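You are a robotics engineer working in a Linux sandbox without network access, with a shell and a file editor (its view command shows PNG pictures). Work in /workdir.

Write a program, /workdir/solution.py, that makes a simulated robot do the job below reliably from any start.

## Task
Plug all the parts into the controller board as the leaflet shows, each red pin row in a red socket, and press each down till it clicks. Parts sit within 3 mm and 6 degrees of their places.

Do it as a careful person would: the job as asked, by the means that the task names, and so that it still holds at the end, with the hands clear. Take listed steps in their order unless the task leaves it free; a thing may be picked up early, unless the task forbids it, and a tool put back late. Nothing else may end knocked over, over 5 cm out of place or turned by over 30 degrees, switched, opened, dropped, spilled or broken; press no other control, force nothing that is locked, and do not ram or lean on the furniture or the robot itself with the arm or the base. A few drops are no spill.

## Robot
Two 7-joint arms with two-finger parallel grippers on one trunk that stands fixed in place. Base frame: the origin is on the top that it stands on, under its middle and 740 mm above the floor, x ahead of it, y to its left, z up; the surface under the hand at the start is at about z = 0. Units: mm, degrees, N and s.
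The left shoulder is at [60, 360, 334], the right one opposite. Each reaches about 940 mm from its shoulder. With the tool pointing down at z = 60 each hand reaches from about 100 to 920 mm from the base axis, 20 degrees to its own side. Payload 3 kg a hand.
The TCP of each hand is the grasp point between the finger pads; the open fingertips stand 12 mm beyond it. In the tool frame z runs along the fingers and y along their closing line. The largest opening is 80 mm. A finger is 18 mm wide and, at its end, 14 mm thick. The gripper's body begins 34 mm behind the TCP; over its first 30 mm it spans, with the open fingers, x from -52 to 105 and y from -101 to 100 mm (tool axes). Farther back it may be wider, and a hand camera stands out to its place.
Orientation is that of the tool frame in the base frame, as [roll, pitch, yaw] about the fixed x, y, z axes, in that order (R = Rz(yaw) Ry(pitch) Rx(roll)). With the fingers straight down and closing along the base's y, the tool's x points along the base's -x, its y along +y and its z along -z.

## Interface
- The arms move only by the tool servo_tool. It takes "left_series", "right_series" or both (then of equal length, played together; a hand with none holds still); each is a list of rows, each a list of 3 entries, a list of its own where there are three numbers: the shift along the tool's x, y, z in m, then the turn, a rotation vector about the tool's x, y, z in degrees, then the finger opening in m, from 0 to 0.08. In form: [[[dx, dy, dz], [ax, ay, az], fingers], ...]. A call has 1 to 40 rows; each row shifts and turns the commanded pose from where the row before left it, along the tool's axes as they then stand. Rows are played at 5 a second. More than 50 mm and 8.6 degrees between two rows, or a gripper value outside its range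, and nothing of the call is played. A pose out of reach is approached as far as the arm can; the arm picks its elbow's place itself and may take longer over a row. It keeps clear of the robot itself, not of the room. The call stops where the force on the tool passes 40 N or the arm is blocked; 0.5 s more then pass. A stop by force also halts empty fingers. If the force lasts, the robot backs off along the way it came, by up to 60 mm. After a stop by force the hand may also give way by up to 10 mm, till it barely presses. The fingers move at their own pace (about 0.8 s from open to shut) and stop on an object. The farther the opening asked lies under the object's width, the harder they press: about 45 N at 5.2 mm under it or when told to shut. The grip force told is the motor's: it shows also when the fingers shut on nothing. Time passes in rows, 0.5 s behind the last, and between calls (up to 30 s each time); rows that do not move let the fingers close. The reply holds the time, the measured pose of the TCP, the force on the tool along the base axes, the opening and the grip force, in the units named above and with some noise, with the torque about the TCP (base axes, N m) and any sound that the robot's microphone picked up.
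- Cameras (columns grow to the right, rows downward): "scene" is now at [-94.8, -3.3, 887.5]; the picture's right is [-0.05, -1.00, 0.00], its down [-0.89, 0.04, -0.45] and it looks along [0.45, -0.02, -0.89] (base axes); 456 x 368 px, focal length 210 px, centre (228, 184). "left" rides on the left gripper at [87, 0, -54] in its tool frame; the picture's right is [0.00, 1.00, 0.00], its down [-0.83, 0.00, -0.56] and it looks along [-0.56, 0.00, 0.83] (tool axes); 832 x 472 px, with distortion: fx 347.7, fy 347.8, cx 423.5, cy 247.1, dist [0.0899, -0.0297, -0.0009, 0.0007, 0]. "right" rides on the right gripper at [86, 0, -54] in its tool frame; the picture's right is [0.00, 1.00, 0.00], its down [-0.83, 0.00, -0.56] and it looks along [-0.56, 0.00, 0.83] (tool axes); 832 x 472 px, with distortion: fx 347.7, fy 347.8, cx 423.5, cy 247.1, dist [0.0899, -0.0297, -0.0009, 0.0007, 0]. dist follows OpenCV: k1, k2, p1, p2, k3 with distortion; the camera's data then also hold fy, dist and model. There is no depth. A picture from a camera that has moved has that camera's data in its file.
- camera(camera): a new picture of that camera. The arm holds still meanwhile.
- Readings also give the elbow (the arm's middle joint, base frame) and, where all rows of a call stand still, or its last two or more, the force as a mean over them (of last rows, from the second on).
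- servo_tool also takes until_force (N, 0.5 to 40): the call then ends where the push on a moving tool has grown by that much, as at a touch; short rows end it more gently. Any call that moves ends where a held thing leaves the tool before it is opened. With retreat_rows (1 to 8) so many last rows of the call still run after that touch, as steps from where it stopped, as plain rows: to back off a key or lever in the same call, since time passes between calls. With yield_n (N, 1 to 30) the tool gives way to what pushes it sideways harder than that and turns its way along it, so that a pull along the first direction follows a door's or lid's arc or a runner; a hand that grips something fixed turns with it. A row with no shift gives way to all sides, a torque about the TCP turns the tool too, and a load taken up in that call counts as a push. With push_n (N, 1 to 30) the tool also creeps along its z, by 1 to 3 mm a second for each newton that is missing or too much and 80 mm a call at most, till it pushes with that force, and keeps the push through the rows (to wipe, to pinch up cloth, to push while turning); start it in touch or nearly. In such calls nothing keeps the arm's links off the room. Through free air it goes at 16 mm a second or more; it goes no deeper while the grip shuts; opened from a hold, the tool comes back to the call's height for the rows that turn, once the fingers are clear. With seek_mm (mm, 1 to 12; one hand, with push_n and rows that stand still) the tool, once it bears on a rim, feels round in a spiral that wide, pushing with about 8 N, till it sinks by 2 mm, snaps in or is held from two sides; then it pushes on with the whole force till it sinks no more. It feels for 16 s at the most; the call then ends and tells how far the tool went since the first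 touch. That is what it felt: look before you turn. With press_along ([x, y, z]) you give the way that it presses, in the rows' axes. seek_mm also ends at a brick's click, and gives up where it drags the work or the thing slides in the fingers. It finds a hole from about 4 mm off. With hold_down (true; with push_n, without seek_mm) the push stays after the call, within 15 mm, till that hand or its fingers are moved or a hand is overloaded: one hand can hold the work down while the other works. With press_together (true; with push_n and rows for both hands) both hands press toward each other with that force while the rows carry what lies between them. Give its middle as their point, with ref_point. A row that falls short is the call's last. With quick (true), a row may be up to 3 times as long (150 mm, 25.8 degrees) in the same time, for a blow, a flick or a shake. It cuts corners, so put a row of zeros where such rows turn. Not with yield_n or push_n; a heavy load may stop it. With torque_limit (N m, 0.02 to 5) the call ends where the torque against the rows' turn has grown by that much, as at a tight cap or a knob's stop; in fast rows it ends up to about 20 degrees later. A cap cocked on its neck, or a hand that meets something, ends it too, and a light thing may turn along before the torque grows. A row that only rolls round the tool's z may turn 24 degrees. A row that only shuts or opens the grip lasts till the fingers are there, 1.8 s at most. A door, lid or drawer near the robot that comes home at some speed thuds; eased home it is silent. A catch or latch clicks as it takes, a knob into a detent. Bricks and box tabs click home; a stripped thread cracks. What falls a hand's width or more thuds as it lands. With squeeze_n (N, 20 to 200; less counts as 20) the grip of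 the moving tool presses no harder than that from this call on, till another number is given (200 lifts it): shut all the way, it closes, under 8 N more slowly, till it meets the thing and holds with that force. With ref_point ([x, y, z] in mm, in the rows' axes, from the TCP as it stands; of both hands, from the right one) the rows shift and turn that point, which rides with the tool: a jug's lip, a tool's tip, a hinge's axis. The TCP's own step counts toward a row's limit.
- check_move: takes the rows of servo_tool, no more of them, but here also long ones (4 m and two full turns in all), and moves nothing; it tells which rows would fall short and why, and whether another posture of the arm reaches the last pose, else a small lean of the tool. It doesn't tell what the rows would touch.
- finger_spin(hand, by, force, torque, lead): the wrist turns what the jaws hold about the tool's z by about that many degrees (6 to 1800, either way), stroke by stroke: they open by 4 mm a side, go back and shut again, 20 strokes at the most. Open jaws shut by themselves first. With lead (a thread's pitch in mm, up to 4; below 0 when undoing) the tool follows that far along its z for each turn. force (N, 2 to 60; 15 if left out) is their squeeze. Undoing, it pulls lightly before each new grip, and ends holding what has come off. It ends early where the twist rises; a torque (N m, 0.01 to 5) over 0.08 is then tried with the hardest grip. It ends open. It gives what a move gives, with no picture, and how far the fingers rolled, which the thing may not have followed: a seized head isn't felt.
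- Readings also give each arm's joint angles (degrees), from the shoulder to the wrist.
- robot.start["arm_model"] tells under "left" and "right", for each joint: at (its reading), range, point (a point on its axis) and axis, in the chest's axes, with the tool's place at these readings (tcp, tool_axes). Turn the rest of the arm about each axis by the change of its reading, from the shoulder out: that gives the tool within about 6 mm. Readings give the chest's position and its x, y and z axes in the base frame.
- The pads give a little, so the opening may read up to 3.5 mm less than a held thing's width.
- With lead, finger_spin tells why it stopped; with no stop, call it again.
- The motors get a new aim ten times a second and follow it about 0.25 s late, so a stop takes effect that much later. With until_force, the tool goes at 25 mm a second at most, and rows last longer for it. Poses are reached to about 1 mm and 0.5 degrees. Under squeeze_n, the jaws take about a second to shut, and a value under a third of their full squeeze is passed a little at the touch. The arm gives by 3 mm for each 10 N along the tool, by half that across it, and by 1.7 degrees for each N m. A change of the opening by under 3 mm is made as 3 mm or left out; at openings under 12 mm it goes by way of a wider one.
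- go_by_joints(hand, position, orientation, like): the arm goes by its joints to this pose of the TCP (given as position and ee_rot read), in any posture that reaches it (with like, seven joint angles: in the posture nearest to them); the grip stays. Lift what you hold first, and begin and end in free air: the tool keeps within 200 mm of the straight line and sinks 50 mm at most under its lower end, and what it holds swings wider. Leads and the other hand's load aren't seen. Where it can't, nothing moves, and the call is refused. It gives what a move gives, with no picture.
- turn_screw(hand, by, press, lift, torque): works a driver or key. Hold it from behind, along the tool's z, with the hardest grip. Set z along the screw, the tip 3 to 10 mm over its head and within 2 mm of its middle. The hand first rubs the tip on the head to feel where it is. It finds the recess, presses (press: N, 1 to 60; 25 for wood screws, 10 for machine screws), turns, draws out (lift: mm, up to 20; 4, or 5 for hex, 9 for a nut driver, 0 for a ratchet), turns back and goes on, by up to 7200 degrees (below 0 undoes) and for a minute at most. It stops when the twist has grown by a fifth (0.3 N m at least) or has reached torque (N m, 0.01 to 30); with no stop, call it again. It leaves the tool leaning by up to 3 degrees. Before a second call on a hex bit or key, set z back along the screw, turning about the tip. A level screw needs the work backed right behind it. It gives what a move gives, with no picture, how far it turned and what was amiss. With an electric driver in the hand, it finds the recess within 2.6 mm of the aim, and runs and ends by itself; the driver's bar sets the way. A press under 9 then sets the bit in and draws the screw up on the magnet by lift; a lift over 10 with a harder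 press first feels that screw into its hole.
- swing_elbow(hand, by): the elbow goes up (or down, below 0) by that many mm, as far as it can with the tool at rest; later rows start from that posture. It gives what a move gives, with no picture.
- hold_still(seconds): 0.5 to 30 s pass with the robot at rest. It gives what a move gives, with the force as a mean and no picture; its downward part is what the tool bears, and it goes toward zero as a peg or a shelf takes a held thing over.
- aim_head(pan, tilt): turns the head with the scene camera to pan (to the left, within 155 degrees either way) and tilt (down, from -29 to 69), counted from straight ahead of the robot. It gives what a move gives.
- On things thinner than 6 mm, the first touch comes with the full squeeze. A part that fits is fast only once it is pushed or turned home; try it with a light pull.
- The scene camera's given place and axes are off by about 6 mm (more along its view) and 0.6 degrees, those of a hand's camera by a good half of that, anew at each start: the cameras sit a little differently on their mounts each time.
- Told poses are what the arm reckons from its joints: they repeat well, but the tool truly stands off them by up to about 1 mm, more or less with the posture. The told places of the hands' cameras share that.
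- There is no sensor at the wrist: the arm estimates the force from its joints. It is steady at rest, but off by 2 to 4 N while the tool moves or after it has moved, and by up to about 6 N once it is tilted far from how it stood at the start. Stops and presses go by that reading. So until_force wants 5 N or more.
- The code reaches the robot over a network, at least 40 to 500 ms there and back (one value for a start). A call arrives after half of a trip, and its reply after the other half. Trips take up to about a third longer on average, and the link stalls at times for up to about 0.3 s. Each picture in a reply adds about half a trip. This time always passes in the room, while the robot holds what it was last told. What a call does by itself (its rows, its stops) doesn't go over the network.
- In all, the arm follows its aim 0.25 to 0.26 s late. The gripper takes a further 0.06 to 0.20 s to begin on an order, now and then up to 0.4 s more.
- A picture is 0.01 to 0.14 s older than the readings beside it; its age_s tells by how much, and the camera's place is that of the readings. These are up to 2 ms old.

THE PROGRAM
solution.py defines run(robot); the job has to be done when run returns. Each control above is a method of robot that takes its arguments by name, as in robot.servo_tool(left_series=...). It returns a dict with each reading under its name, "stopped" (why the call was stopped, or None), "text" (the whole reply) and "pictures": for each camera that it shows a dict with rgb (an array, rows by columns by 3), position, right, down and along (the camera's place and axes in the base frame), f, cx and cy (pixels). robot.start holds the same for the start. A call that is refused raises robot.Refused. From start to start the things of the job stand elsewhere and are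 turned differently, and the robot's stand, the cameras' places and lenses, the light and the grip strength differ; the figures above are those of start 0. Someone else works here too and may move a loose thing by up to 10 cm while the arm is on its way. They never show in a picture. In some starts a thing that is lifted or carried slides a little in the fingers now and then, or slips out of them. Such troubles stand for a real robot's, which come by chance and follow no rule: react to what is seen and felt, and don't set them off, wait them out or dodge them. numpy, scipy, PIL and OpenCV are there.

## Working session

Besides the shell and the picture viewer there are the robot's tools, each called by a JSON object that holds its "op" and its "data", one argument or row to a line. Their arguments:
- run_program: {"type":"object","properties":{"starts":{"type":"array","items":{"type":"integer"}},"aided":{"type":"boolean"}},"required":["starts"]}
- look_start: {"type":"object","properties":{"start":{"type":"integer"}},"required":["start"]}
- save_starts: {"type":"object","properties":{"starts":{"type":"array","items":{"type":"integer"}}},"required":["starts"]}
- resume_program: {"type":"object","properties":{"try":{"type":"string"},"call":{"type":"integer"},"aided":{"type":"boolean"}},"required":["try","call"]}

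Start 0 reads:
time: 0.0
left_position: [540.5, 330.4, 316.9]
left_ee_rot: [179.9, 0.0, 179.9]
left_force: [0.0, 0.0, 0.0]
left_torque: [0.0, 0.0, 0.0]
left_width: 79.9
left_grasp_force: 0.0
left_joint angles: [1.4, -10.3, 2.1, 132.6, 0.3, 57.7, 3.2]
left_elbow: [85.0, 355.8, 660.1]
right_position: [647.8, -223.0, 296.0]
right_ee_rot: [180.0, 0.0, -180.0]
right_force: [0.0, 0.0, 0.0]
right_torque: [0.0, 0.0, 0.0]
right_width: 79.9
right_grasp_force: 0.1
right_joint angles: [7.7, 11.4, 5.8, 109.2, -1.3, 59.5, 14.0]
right_elbow: [201.1, -333.1, 628.0]
chest position: [-0.2, 0.1, 334.0]
chest axes: [[1.0, 0.0, 0.0], [0.0, 1.0, 0.0], [0.0, 0.0, 1.0]]
head pan, tilt: [-2.8, 63.4]
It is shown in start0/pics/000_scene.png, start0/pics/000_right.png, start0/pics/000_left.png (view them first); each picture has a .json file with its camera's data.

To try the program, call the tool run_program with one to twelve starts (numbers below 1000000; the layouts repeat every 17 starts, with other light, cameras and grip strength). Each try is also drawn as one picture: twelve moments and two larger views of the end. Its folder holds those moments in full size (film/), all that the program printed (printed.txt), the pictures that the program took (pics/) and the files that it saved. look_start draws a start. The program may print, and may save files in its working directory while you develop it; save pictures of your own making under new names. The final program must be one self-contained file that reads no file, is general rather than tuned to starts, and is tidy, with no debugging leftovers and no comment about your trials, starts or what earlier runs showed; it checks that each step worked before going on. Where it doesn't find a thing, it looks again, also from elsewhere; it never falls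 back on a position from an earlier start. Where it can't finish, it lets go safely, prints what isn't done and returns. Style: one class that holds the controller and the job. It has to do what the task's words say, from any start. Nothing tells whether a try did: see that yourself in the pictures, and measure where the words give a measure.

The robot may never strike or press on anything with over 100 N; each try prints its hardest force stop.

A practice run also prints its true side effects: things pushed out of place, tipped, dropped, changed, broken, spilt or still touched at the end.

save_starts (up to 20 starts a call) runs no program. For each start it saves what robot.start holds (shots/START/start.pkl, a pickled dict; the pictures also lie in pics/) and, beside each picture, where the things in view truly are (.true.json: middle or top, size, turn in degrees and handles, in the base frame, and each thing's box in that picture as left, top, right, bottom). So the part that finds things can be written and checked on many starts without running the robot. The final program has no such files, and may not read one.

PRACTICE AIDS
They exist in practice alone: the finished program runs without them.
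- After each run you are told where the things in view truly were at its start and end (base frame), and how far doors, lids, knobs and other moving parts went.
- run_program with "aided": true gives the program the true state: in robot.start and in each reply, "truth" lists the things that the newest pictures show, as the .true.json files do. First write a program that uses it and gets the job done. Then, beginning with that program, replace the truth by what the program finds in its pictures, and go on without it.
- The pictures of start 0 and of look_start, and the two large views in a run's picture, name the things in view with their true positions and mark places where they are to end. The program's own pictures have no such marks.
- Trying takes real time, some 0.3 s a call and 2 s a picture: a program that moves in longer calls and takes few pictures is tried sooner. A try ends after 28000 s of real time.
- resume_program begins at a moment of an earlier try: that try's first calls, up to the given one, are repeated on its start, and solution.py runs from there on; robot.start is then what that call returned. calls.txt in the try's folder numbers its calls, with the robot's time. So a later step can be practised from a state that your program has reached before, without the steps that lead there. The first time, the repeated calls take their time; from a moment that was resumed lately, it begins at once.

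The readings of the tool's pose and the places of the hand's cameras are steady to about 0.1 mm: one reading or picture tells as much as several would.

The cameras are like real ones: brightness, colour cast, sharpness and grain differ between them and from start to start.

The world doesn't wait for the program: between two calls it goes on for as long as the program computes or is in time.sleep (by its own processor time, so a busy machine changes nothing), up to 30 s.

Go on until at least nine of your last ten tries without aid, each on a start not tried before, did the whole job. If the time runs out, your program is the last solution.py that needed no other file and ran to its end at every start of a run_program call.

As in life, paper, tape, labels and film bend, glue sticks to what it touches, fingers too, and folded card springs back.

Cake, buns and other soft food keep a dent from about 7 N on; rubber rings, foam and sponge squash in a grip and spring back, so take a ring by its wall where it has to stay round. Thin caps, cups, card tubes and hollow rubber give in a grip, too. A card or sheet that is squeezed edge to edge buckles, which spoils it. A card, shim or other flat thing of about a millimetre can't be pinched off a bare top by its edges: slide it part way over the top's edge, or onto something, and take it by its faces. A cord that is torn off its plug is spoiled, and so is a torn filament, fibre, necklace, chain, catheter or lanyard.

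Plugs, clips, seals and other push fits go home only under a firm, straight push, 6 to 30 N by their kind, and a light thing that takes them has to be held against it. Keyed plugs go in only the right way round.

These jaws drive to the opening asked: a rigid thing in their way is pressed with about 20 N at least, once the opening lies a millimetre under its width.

```bash
cd /workdir; ls -laR . | head -50; cat start0/pics/*.json; nproc; free -g; python3 -c "import cv2, scipy, numpy; print(cv2.__version__, scipy.__version__, numpy.__version__)"; pip list 2>/dev/null
```

```text
.:
total 16
drwxr-xr-x  4 agent agent 4096 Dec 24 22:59 .
drwxr-xr-x 22 root  root  4096 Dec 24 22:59 ..
drwxr-xr-x  2 agent agent 4096 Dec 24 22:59 pics
drwxr-xr-x  3 agent agent 4096 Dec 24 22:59 start0

./pics:
total 8
drwxr-xr-x 2 agent agent 4096 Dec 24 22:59 .
drwxr-xr-x 4 agent agent 4096 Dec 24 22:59 ..

./start0:
total 12
drwxr-xr-x 3 agent agent 4096 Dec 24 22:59 .
drwxr-xr-x 4 agent agent 4096 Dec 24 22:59 ..
drwxr-xr-x 2 agent agent 4096 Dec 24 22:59 pics

./start0/pics:
total 1268
drwxr-xr-x 2 agent agent   4096 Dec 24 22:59 .
drwxr-xr-x 3 agent agent   4096 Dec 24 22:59 ..
-rw-r--r-- 1 agent agent    271 Jan  1  1970 000_left.json
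-rw-r--r-- 1 agent agent 565490 Jan  1  1970 000_left.png
-rw-r--r-- 1 agent agent    271 Jan  1  1970 000_right.json
-rw-r--r-- 1 agent agent 434672 Jan  1  1970 000_right.png
-rw-r--r-- 1 agent agent    194 Jan  1  1970 000_scene.json
-rw-r--r-- 1 agent agent 269234 Jan  1  1970 000_scene.png
{"position": [453.4, 329.4, 371.0], "right": [0.0016, 1.0, 0.0027], "down": [0.8278, -0.0028, 0.5611], "along": [0.5611, 0.0013, -0.8278], "f": 347.7, "cx": 423.5, "cy": 247.1, "fy": 347.8, "dist": [0.0899, -0.0297, -0.0009, 0.0007, 0], "model": "radial", "age_s": 0.043}{"position": [561.8, -224.1, 349.9], "right": [0.0005, 1.0, 0.0016], "down": [0.8281, -0.0013, 0.5605], "along": [0.5605, 0.001, -0.8281], "f": 347.7, "cx": 423.5, "cy": 247.1, "fy": 347.8, "dist": [0.0899, -0.0297, -0.0009, 0.0007, 0], "model": "radial", "age_s": 0.055}{"position": [-94.8, -3.3, 887.5], "right": [-0.0494, -0.9988, 0.0], "down": [-0.8929, 0.0442, -0.4481], "along": [0.4475, -0.0222, -0.894], "f": 210.3, "cx": 228.0, "cy": 184.0, "age_s": 0.049}2
               total        used        free      shared  buff/cache   available
Mem:               3           0           3           0           0           3
Swap:              0           0           0
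4.12.0 1.16.1 2.3.5
```

View /workdir/start0/pics/000_scene.png

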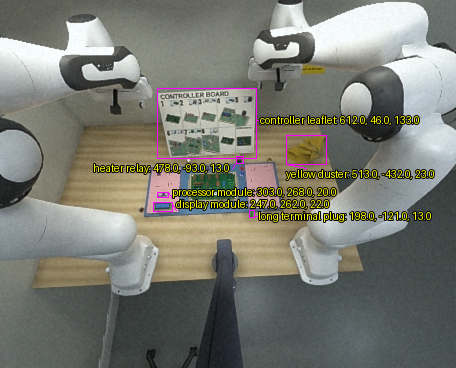

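View /workdir/start0/pics/000_right.png

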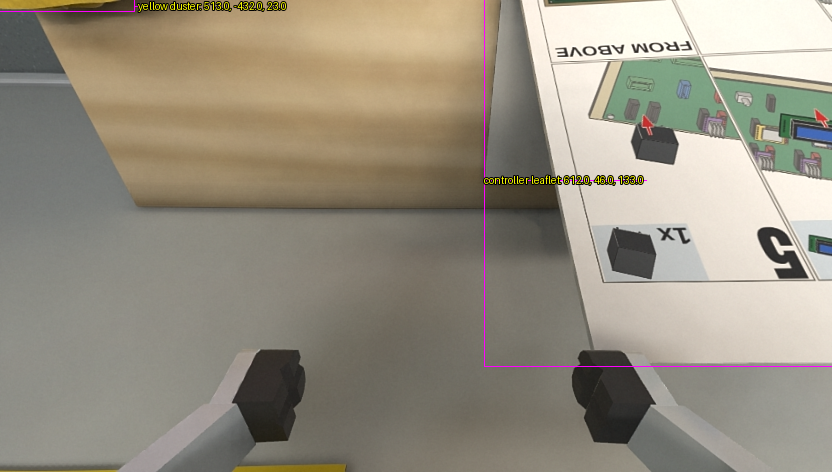

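View /workdir/start0/pics/000_left.png

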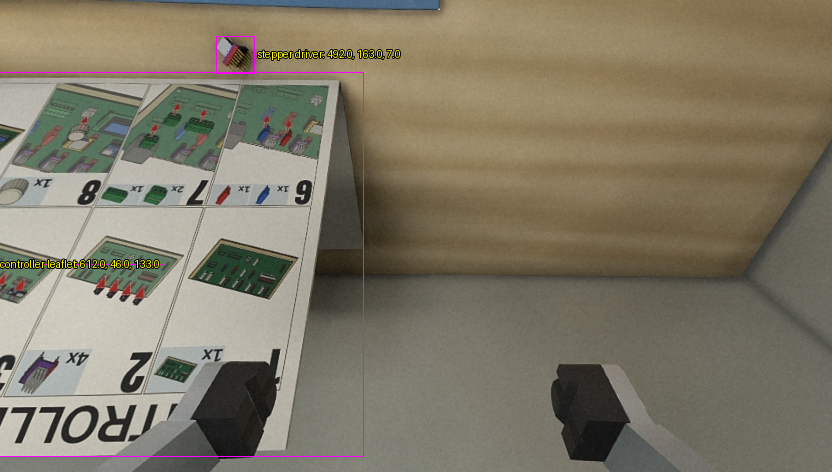

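{"op": "save_starts", "data": {
  "starts": [0,1,2,3,4,5,6,7,8,9,10,11,12,13,14,15,16]
}}

```text
shots/0: start.pkl, pics/000_scene.true.json, pics/000_right.true.json, pics/000_left.true.json
shots/1: start.pkl, pics/000_scene.true.json, pics/000_right.true.json, pics/000_left.true.json
shots/2: start.pkl, pics/000_scene.true.json, pics/000_right.true.json, pics/000_left.true.json
shots/3: start.pkl, pics/000_scene.true.json, pics/000_right.true.json, pics/000_left.true.json
shots/4: start.pkl, pics/000_scene.true.json, pics/000_right.true.json, pics/000_left.true.json
shots/5: start.pkl, pics/000_scene.true.json, pics/000_right.true.json, pics/000_left.true.json
shots/6: start.pkl, pics/000_scene.true.json, pics/000_right.true.json, pics/000_left.true.json
shots/7: start.pkl, pics/000_scene.true.json, pics/000_right.true.json, pics/000_left.true.json
shots/8: start.pkl, pics/000_scene.true.json, pics/000_right.true.json, pics/000_left.true.json
shots/9: start.pkl, pics/000_scene.true.json, pics/000_right.true.json, pics/000_left.true.json
shots/10: start.pkl, pics/000_scene.true.json, pics/000_right.true.json, pics/000_left.true.json
shots/11: start.pkl, pics/000_scene.true.json, pics/000_right.true.json, pics/000_left.true.json
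shots/12: start.pkl, pics/000_scene.true.json, pics/000_right.true.json, pics/000_left.true.json
shots/13: start.pkl, pics/000_scene.true.json, pics/000_right.true.json, pics/000_left.true.json
shots/14: start.pkl, pics/000_scene.true.json, pics/000_right.true.json, pics/000_left.true.json
shots/15: start.pkl, pics/000_scene.true.json, pics/000_right.true.json, pics/000_left.true.json
shots/16: start.pkl, pics/000_scene.true.json, pics/000_right.true.json, pics/000_left.true.json
```

{"op": "look_start", "data": {
  "start": 1
}}

```text
time: 0.0
left_position: [559.4, 404.1, 322.3]
left_ee_rot: [-180.0, 0.0, -179.9]
left_force: [0.0, 0.0, 0.0]
left_torque: [0.0, 0.0, 0.0]
left_width: 80.1
left_grasp_force: 0.1
left_joint angles: [-4.7, -7.2, -0.3, 128.4, 0.0, 58.7, -4.9]
left_elbow: [101.8, 363.9, 658.1]
right_position: [547.5, -118.6, 268.6]
right_ee_rot: [180.0, 0.0, 180.0]
right_force: [0.0, 0.0, 0.0]
right_torque: [0.0, 0.0, 0.0]
right_width: 80.1
right_grasp_force: 0.2
right_joint angles: [21.7, 3.4, 4.7, 124.2, -0.3, 52.4, 26.6]
right_elbow: [151.2, -315.8, 645.0]
chest position: [-0.1, -0.1, 333.9]
chest axes: [[1.0, 0.0004, 0.0], [-0.0004, 1.0, 0.0], [0.0, 0.0, 1.0]]
head pan, tilt: [-2.5, 63.9]
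pictures: runs/002_start1/pics/000_scene.png, runs/002_start1/pics/000_right.png, runs/002_start1/pics/000_left.png
```

```bash
cd /workdir; for f in shots/0/pics/*.true.json; do echo $f; cat $f; echo; done; python3 -c "
import pickle
d=pickle.load(open('shots/0/start.pkl','rb'))
for k,v in d.items():
    if k=='pictures':
        for c,p in v.items(): print(c,{a:(b if a!='rgb' else b.shape) for a,b in p.items()})
    else: print(k,v)
"
```

```text
shots/0/pics/000_left.true.json
{"time_s": 0.0, "things": [{"name": "stepper driver", "centre": [492.0, 163.0, 7.0], "size": [15.0, 20.0, 22.0], "yaw": 45.0, "tilt": 105, "foot_top_z": [-3.0, 18.0], "box": [216, 36, 254, 73]}, {"name": "processor module", "centre": [303.0, 268.0, 20.0], "size": [44.0, 18.0, 14.0], "yaw": -90.0, "tilt": 0, "foot_top_z": [13.0, 27.0]}, {"name": "display module", "centre": [247.0, 262.0, 22.0], "size": [80.0, 36.0, 18.0], "yaw": -90.0, "tilt": 0, "foot_top_z": [13.0, 30.0]}, {"name": "heater relay", "centre": [478.0, -93.0, 13.0], "size": [26.0, 26.0, 32.0], "yaw": -171.0, "tilt": 90, "foot_top_z": [0.0, 26.0]}, {"name": "long terminal plug", "centre": [198.0, -121.0, 13.0], "size": [30.0, 13.0, 20.0], "yaw": -6.0, "tilt": 90, "foot_top_z": [0.0, 25.0]}, {"name": "controller leaflet", "centre": [612.0, 46.0, 133.0], "size": [420.0, 193.0, 265.0], "yaw": -89.0, "tilt": 0, "foot_top_z": [0.0, 265.0], "box": [-25, 72, 363, 456]}, {"name": "yellow duster", "centre": [513.0, -432.0, 23.0], "corners": [[450.0, -371.0, 2.0], [526.0, -525.0, 6.0], [570.0, -520.0, 35.0], [515.0, -330.0, 12.0]], "top_z": 62.0, "own_corners": [[556.0, -410.0, 1.0], [473.0, -333.0, 1.0], [529.0, -382.0, 31.0], [515.0, -518.0, 1.0]], "lies_open": 0.21}]}
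shots/0/pics/000_right.true.json
{"time_s": 0.0, "things": [{"name": "stepper driver", "centre": [492.0, 163.0, 7.0], "size": [15.0, 20.0, 22.0], "yaw": 45.0, "tilt": 105, "foot_top_z": [-3.0, 18.0]}, {"name": "processor module", "centre": [303.0, 268.0, 20.0], "size": [44.0, 18.0, 14.0], "yaw": -90.0, "tilt": 0, "foot_top_z": [13.0, 27.0]}, {"name": "display module", "centre": [247.0, 262.0, 22.0], "size": [80.0, 36.0, 18.0], "yaw": -90.0, "tilt": 0, "foot_top_z": [13.0, 30.0]}, {"name": "heater relay", "centre": [478.0, -93.0, 13.0], "size": [26.0, 26.0, 32.0], "yaw": -171.0, "tilt": 90, "foot_top_z": [0.0, 26.0]}, {"name": "long terminal plug", "centre": [198.0, -121.0, 13.0], "size": [30.0, 13.0, 20.0], "yaw": -6.0, "tilt": 90, "foot_top_z": [0.0, 25.0]}, {"name": "controller leaflet", "centre": [612.0, 46.0, 133.0], "size": [420.0, 193.0, 265.0], "yaw": -89.0, "tilt": 0, "foot_top_z": [0.0, 265.0], "box": [484, -9, 874, 366]}, {"name": "yellow duster", "centre": [513.0, -432.0, 23.0], "corners": [[450.0, -371.0, 2.0], [526.0, -525.0, 6.0], [570.0, -520.0, 35.0], [515.0, -330.0, 12.0]], "top_z": 62.0, "own_corners": [[556.0, -410.0, 1.0], [473.0, -333.0, 1.0], [529.0, -382.0, 31.0], [515.0, -518.0, 1.0]], "lies_open": 0.21, "box": [-24, -8, 134, 11]}]}
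shots/0/pics/000_scene.true.json
{"time_s": 0.0, "things": [{"name": "stepper driver", "centre": [492.0, 163.0, 7.0], "size": [15.0, 20.0, 22.0], "yaw": 45.0, "tilt": 105, "foot_top_z": [-3.0, 18.0]}, {"name": "processor module", "centre": [303.0, 268.0, 20.0], "size": [44.0, 18.0, 14.0], "yaw": -90.0, "tilt": 0, "foot_top_z": [13.0, 27.0], "box": [157, 192, 168, 197]}, {"name": "display module", "centre": [247.0, 262.0, 22.0], "size": [80.0, 36.0, 18.0], "yaw": -90.0, "tilt": 0, "foot_top_z": [13.0, 30.0], "box": [153, 202, 172, 211]}, {"name": "heater relay", "centre": [478.0, -93.0, 13.0], "size": [26.0, 26.0, 32.0], "yaw": -171.0, "tilt": 90, "foot_top_z": [0.0, 26.0], "box": [236, 156, 243, 163]}, {"name": "long terminal plug", "centre": [198.0, -121.0, 13.0], "size": [30.0, 13.0, 20.0], "yaw": -6.0, "tilt": 90, "foot_top_z": [0.0, 25.0], "box": [249, 210, 254, 217]}, {"name": "controller leaflet", "centre": [612.0, 46.0, 133.0], "size": [420.0, 193.0, 265.0], "yaw": -89.0, "tilt": 0, "foot_top_z": [0.0, 265.0], "box": [157, 88, 256, 158]}, {"name": "yellow duster", "centre": [513.0, -432.0, 23.0], "corners": [[450.0, -371.0, 2.0], [526.0, -525.0, 6.0], [570.0, -520.0, 35.0], [515.0, -330.0, 12.0]], "top_z": 62.0, "own_corners": [[556.0, -410.0, 1.0], [473.0, -333.0, 1.0], [529.0, -382.0, 31.0], [515.0, -518.0, 1.0]], "lies_open": 0.21, "box": [286, 135, 326, 164]}]}
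stopped None
text time: 0.0
left_position: [540.5, 330.4, 316.9]
left_ee_rot: [179.9, 0.0, 179.9]
left_force: [0.0, 0.0, 0.0]
left_torque: [0.0, 0.0, 0.0]
left_width: 79.9
left_grasp_force: 0.0
left_joint angles: [1.4, -10.3, 2.1, 132.6, 0.3, 57.7, 3.2]
left_elbow: [85.0, 355.8, 660.1]
right_position: [647.8, -223.0, 296.0]
right_ee_rot: [180.0, 0.0, -180.0]
right_force: [0.0, 0.0, 0.0]
right_torque: [0.0, 0.0, 0.0]
right_width: 79.9
right_grasp_force: 0.1
right_joint angles: [7.7, 11.4, 5.8, 109.2, -1.3, 59.5, 14.0]
right_elbow: [201.1, -333.1, 628.0]
chest position: [-0.2, 0.1, 334.0]
chest axes: [[1.0, 0.0, 0.0], [0.0, 1.0, 0.0], [0.0, 0.0, 1.0]]
head pan, tilt: [-2.8, 63.4]
time 0.0
left_position [540.5, 330.4, 316.9]
left_ee_rot [179.9, 0.0, 179.9]
left_force [0.0, 0.0, 0.0]
left_torque [0.0, 0.0, 0.0]
left_width 79.9
left_grasp_force 0.0
left_joint angles [1.4, -10.3, 2.1, 132.6, 0.3, 57.7, 3.2]
left_elbow [85.0, 355.8, 660.1]
right_position [647.8, -223.0, 296.0]
right_ee_rot [180.0, 0.0, -180.0]
right_force [0.0, 0.0, 0.0]
right_torque [0.0, 0.0, 0.0]
right_width 79.9
right_grasp_force 0.1
right_joint angles [7.7, 11.4, 5.8, 109.2, -1.3, 59.5, 14.0]
right_elbow [201.1, -333.1, 628.0]
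chest position [-0.2, 0.1, 334.0]
chest axes [[1.0, 0.0, 0.0], [0.0, 1.0, 0.0], [0.0, 0.0, 1.0]]
head pan, tilt [-2.8, 63.4]
scene {'position': array([-94.8,  -3.3, 887.5]), 'right': array([-0.0494, -0.9988,  0.    ]), 'down': array([-0.8929,  0.0442, -0.4481]), 'along': array([ 0.4475, -0.0222, -0.894 ]), 'f': 210.3, 'cx': 228.0, 'cy': 184.0, 'age_s': 0.049, 'rgb': (368, 456, 3)}
right {'position': array([ 561.8, -224.1,  349.9]), 'right': array([5.0e-04, 1.0e+00, 1.6e-03]), 'down': array([ 0.8281, -0.0013,  0.5605]), 'along': array([ 0.5605,  0.001 , -0.8281]), 'f': 347.7, 'cx': 423.5, 'cy': 247.1, 'fy': 347.8, 'dist': array([ 0.0899, -0.0297, -0.0009,  0.0007,  0.    ]), 'model': 'radial', 'age_s': 0.055, 'rgb': (472, 832, 3)}
left {'position': array([453.4, 329.4, 371. ]), 'right': array([0.0016, 1.    , 0.0027]), 'down': array([ 0.8278, -0.0028,  0.5611]), 'along': array([ 0.5611,  0.0013, -0.8278]), 'f': 347.7, 'cx': 423.5, 'cy': 247.1, 'fy': 347.8, 'dist': array([ 0.0899, -0.0297, -0.0009,  0.0007,  0.    ]), 'model': 'radial', 'age_s': 0.043, 'rgb': (472, 832, 3)}
arm_model {'left': {'at': [1.44, -10.26, 2.07, 132.57, 0.34, 57.71, 3.21], 'range': [[-164.0, 164.0], [-99.0, 99.0], [-164.0, 164.0], [6.0, 174.0], [-164.0, 164.0], [-33.0, 179.0], [-209.0, 119.0]], 'point': [[60.0, 360.0, 0.0], [60.0, 360.0, 0.0], [3.8, 361.4, 311.0], [84.8, 356.4, 325.7], [452.8, 334.9, 190.1], [452.8, 334.9, 190.1], [540.6, 330.0, 83.0]], 'axis': [[0.0, 0.0, -1.0], [0.0252, 0.9997, 0.0], [0.178, -0.0045, -0.984], [0.0606, 0.9981, 0.0064], [-0.8437, 0.0478, 0.5347], [0.0574, 0.9984, 0.0013], [0.0005, -0.0014, 1.0]], 'slides': [False, False, False, False, False, False, False], 'tcp': [540.5, 330.2, -17.0], 'tool_axes': [[-1.0, 0.0015, 0.0005], [0.0015, 1.0, 0.0014], [-0.0005, 0.0014, -1.0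]]}, 'right': {'at': [7.65, 11.41, 5.8, 109.24, -1.31, 59.45, 14.02], 'range': [[-164.0, 164.0], [-99.0, 99.0], [-164.0, 164.0], [6.0, 174.0], [-164.0, 164.0], [-33.0, 179.0], [-209.0, 119.0]], 'point': [[60.0, -360.0, 0.0], [60.0, -360.0, 0.0], [122.0, -351.7, 309.8], [200.6, -332.7, 293.5], [562.5, -244.4, 169.1], [562.5, -244.4, 169.1], [647.8, -223.1, 62.0]], 'axis': [[0.0, 0.0, 1.0], [-0.1332, 0.9911, 0.0], [0.1961, 0.0264, 0.9802], [-0.2306, 0.9728, 0.02], [0.8352, 0.2084, -0.5089], [-0.2419, 0.9703, 0.0004], [-0.0008, 0.0002, -1.0]], 'slides': [False, False, False, False, False, False, False], 'tcp': [647.7, -223.0, -38.0], 'tool_axes': [[-1.0, 0.0004, 0.0008], [0.0004, 1.0, 0.0002], [-0.0008, 0.0002, -1.0]]}}
```

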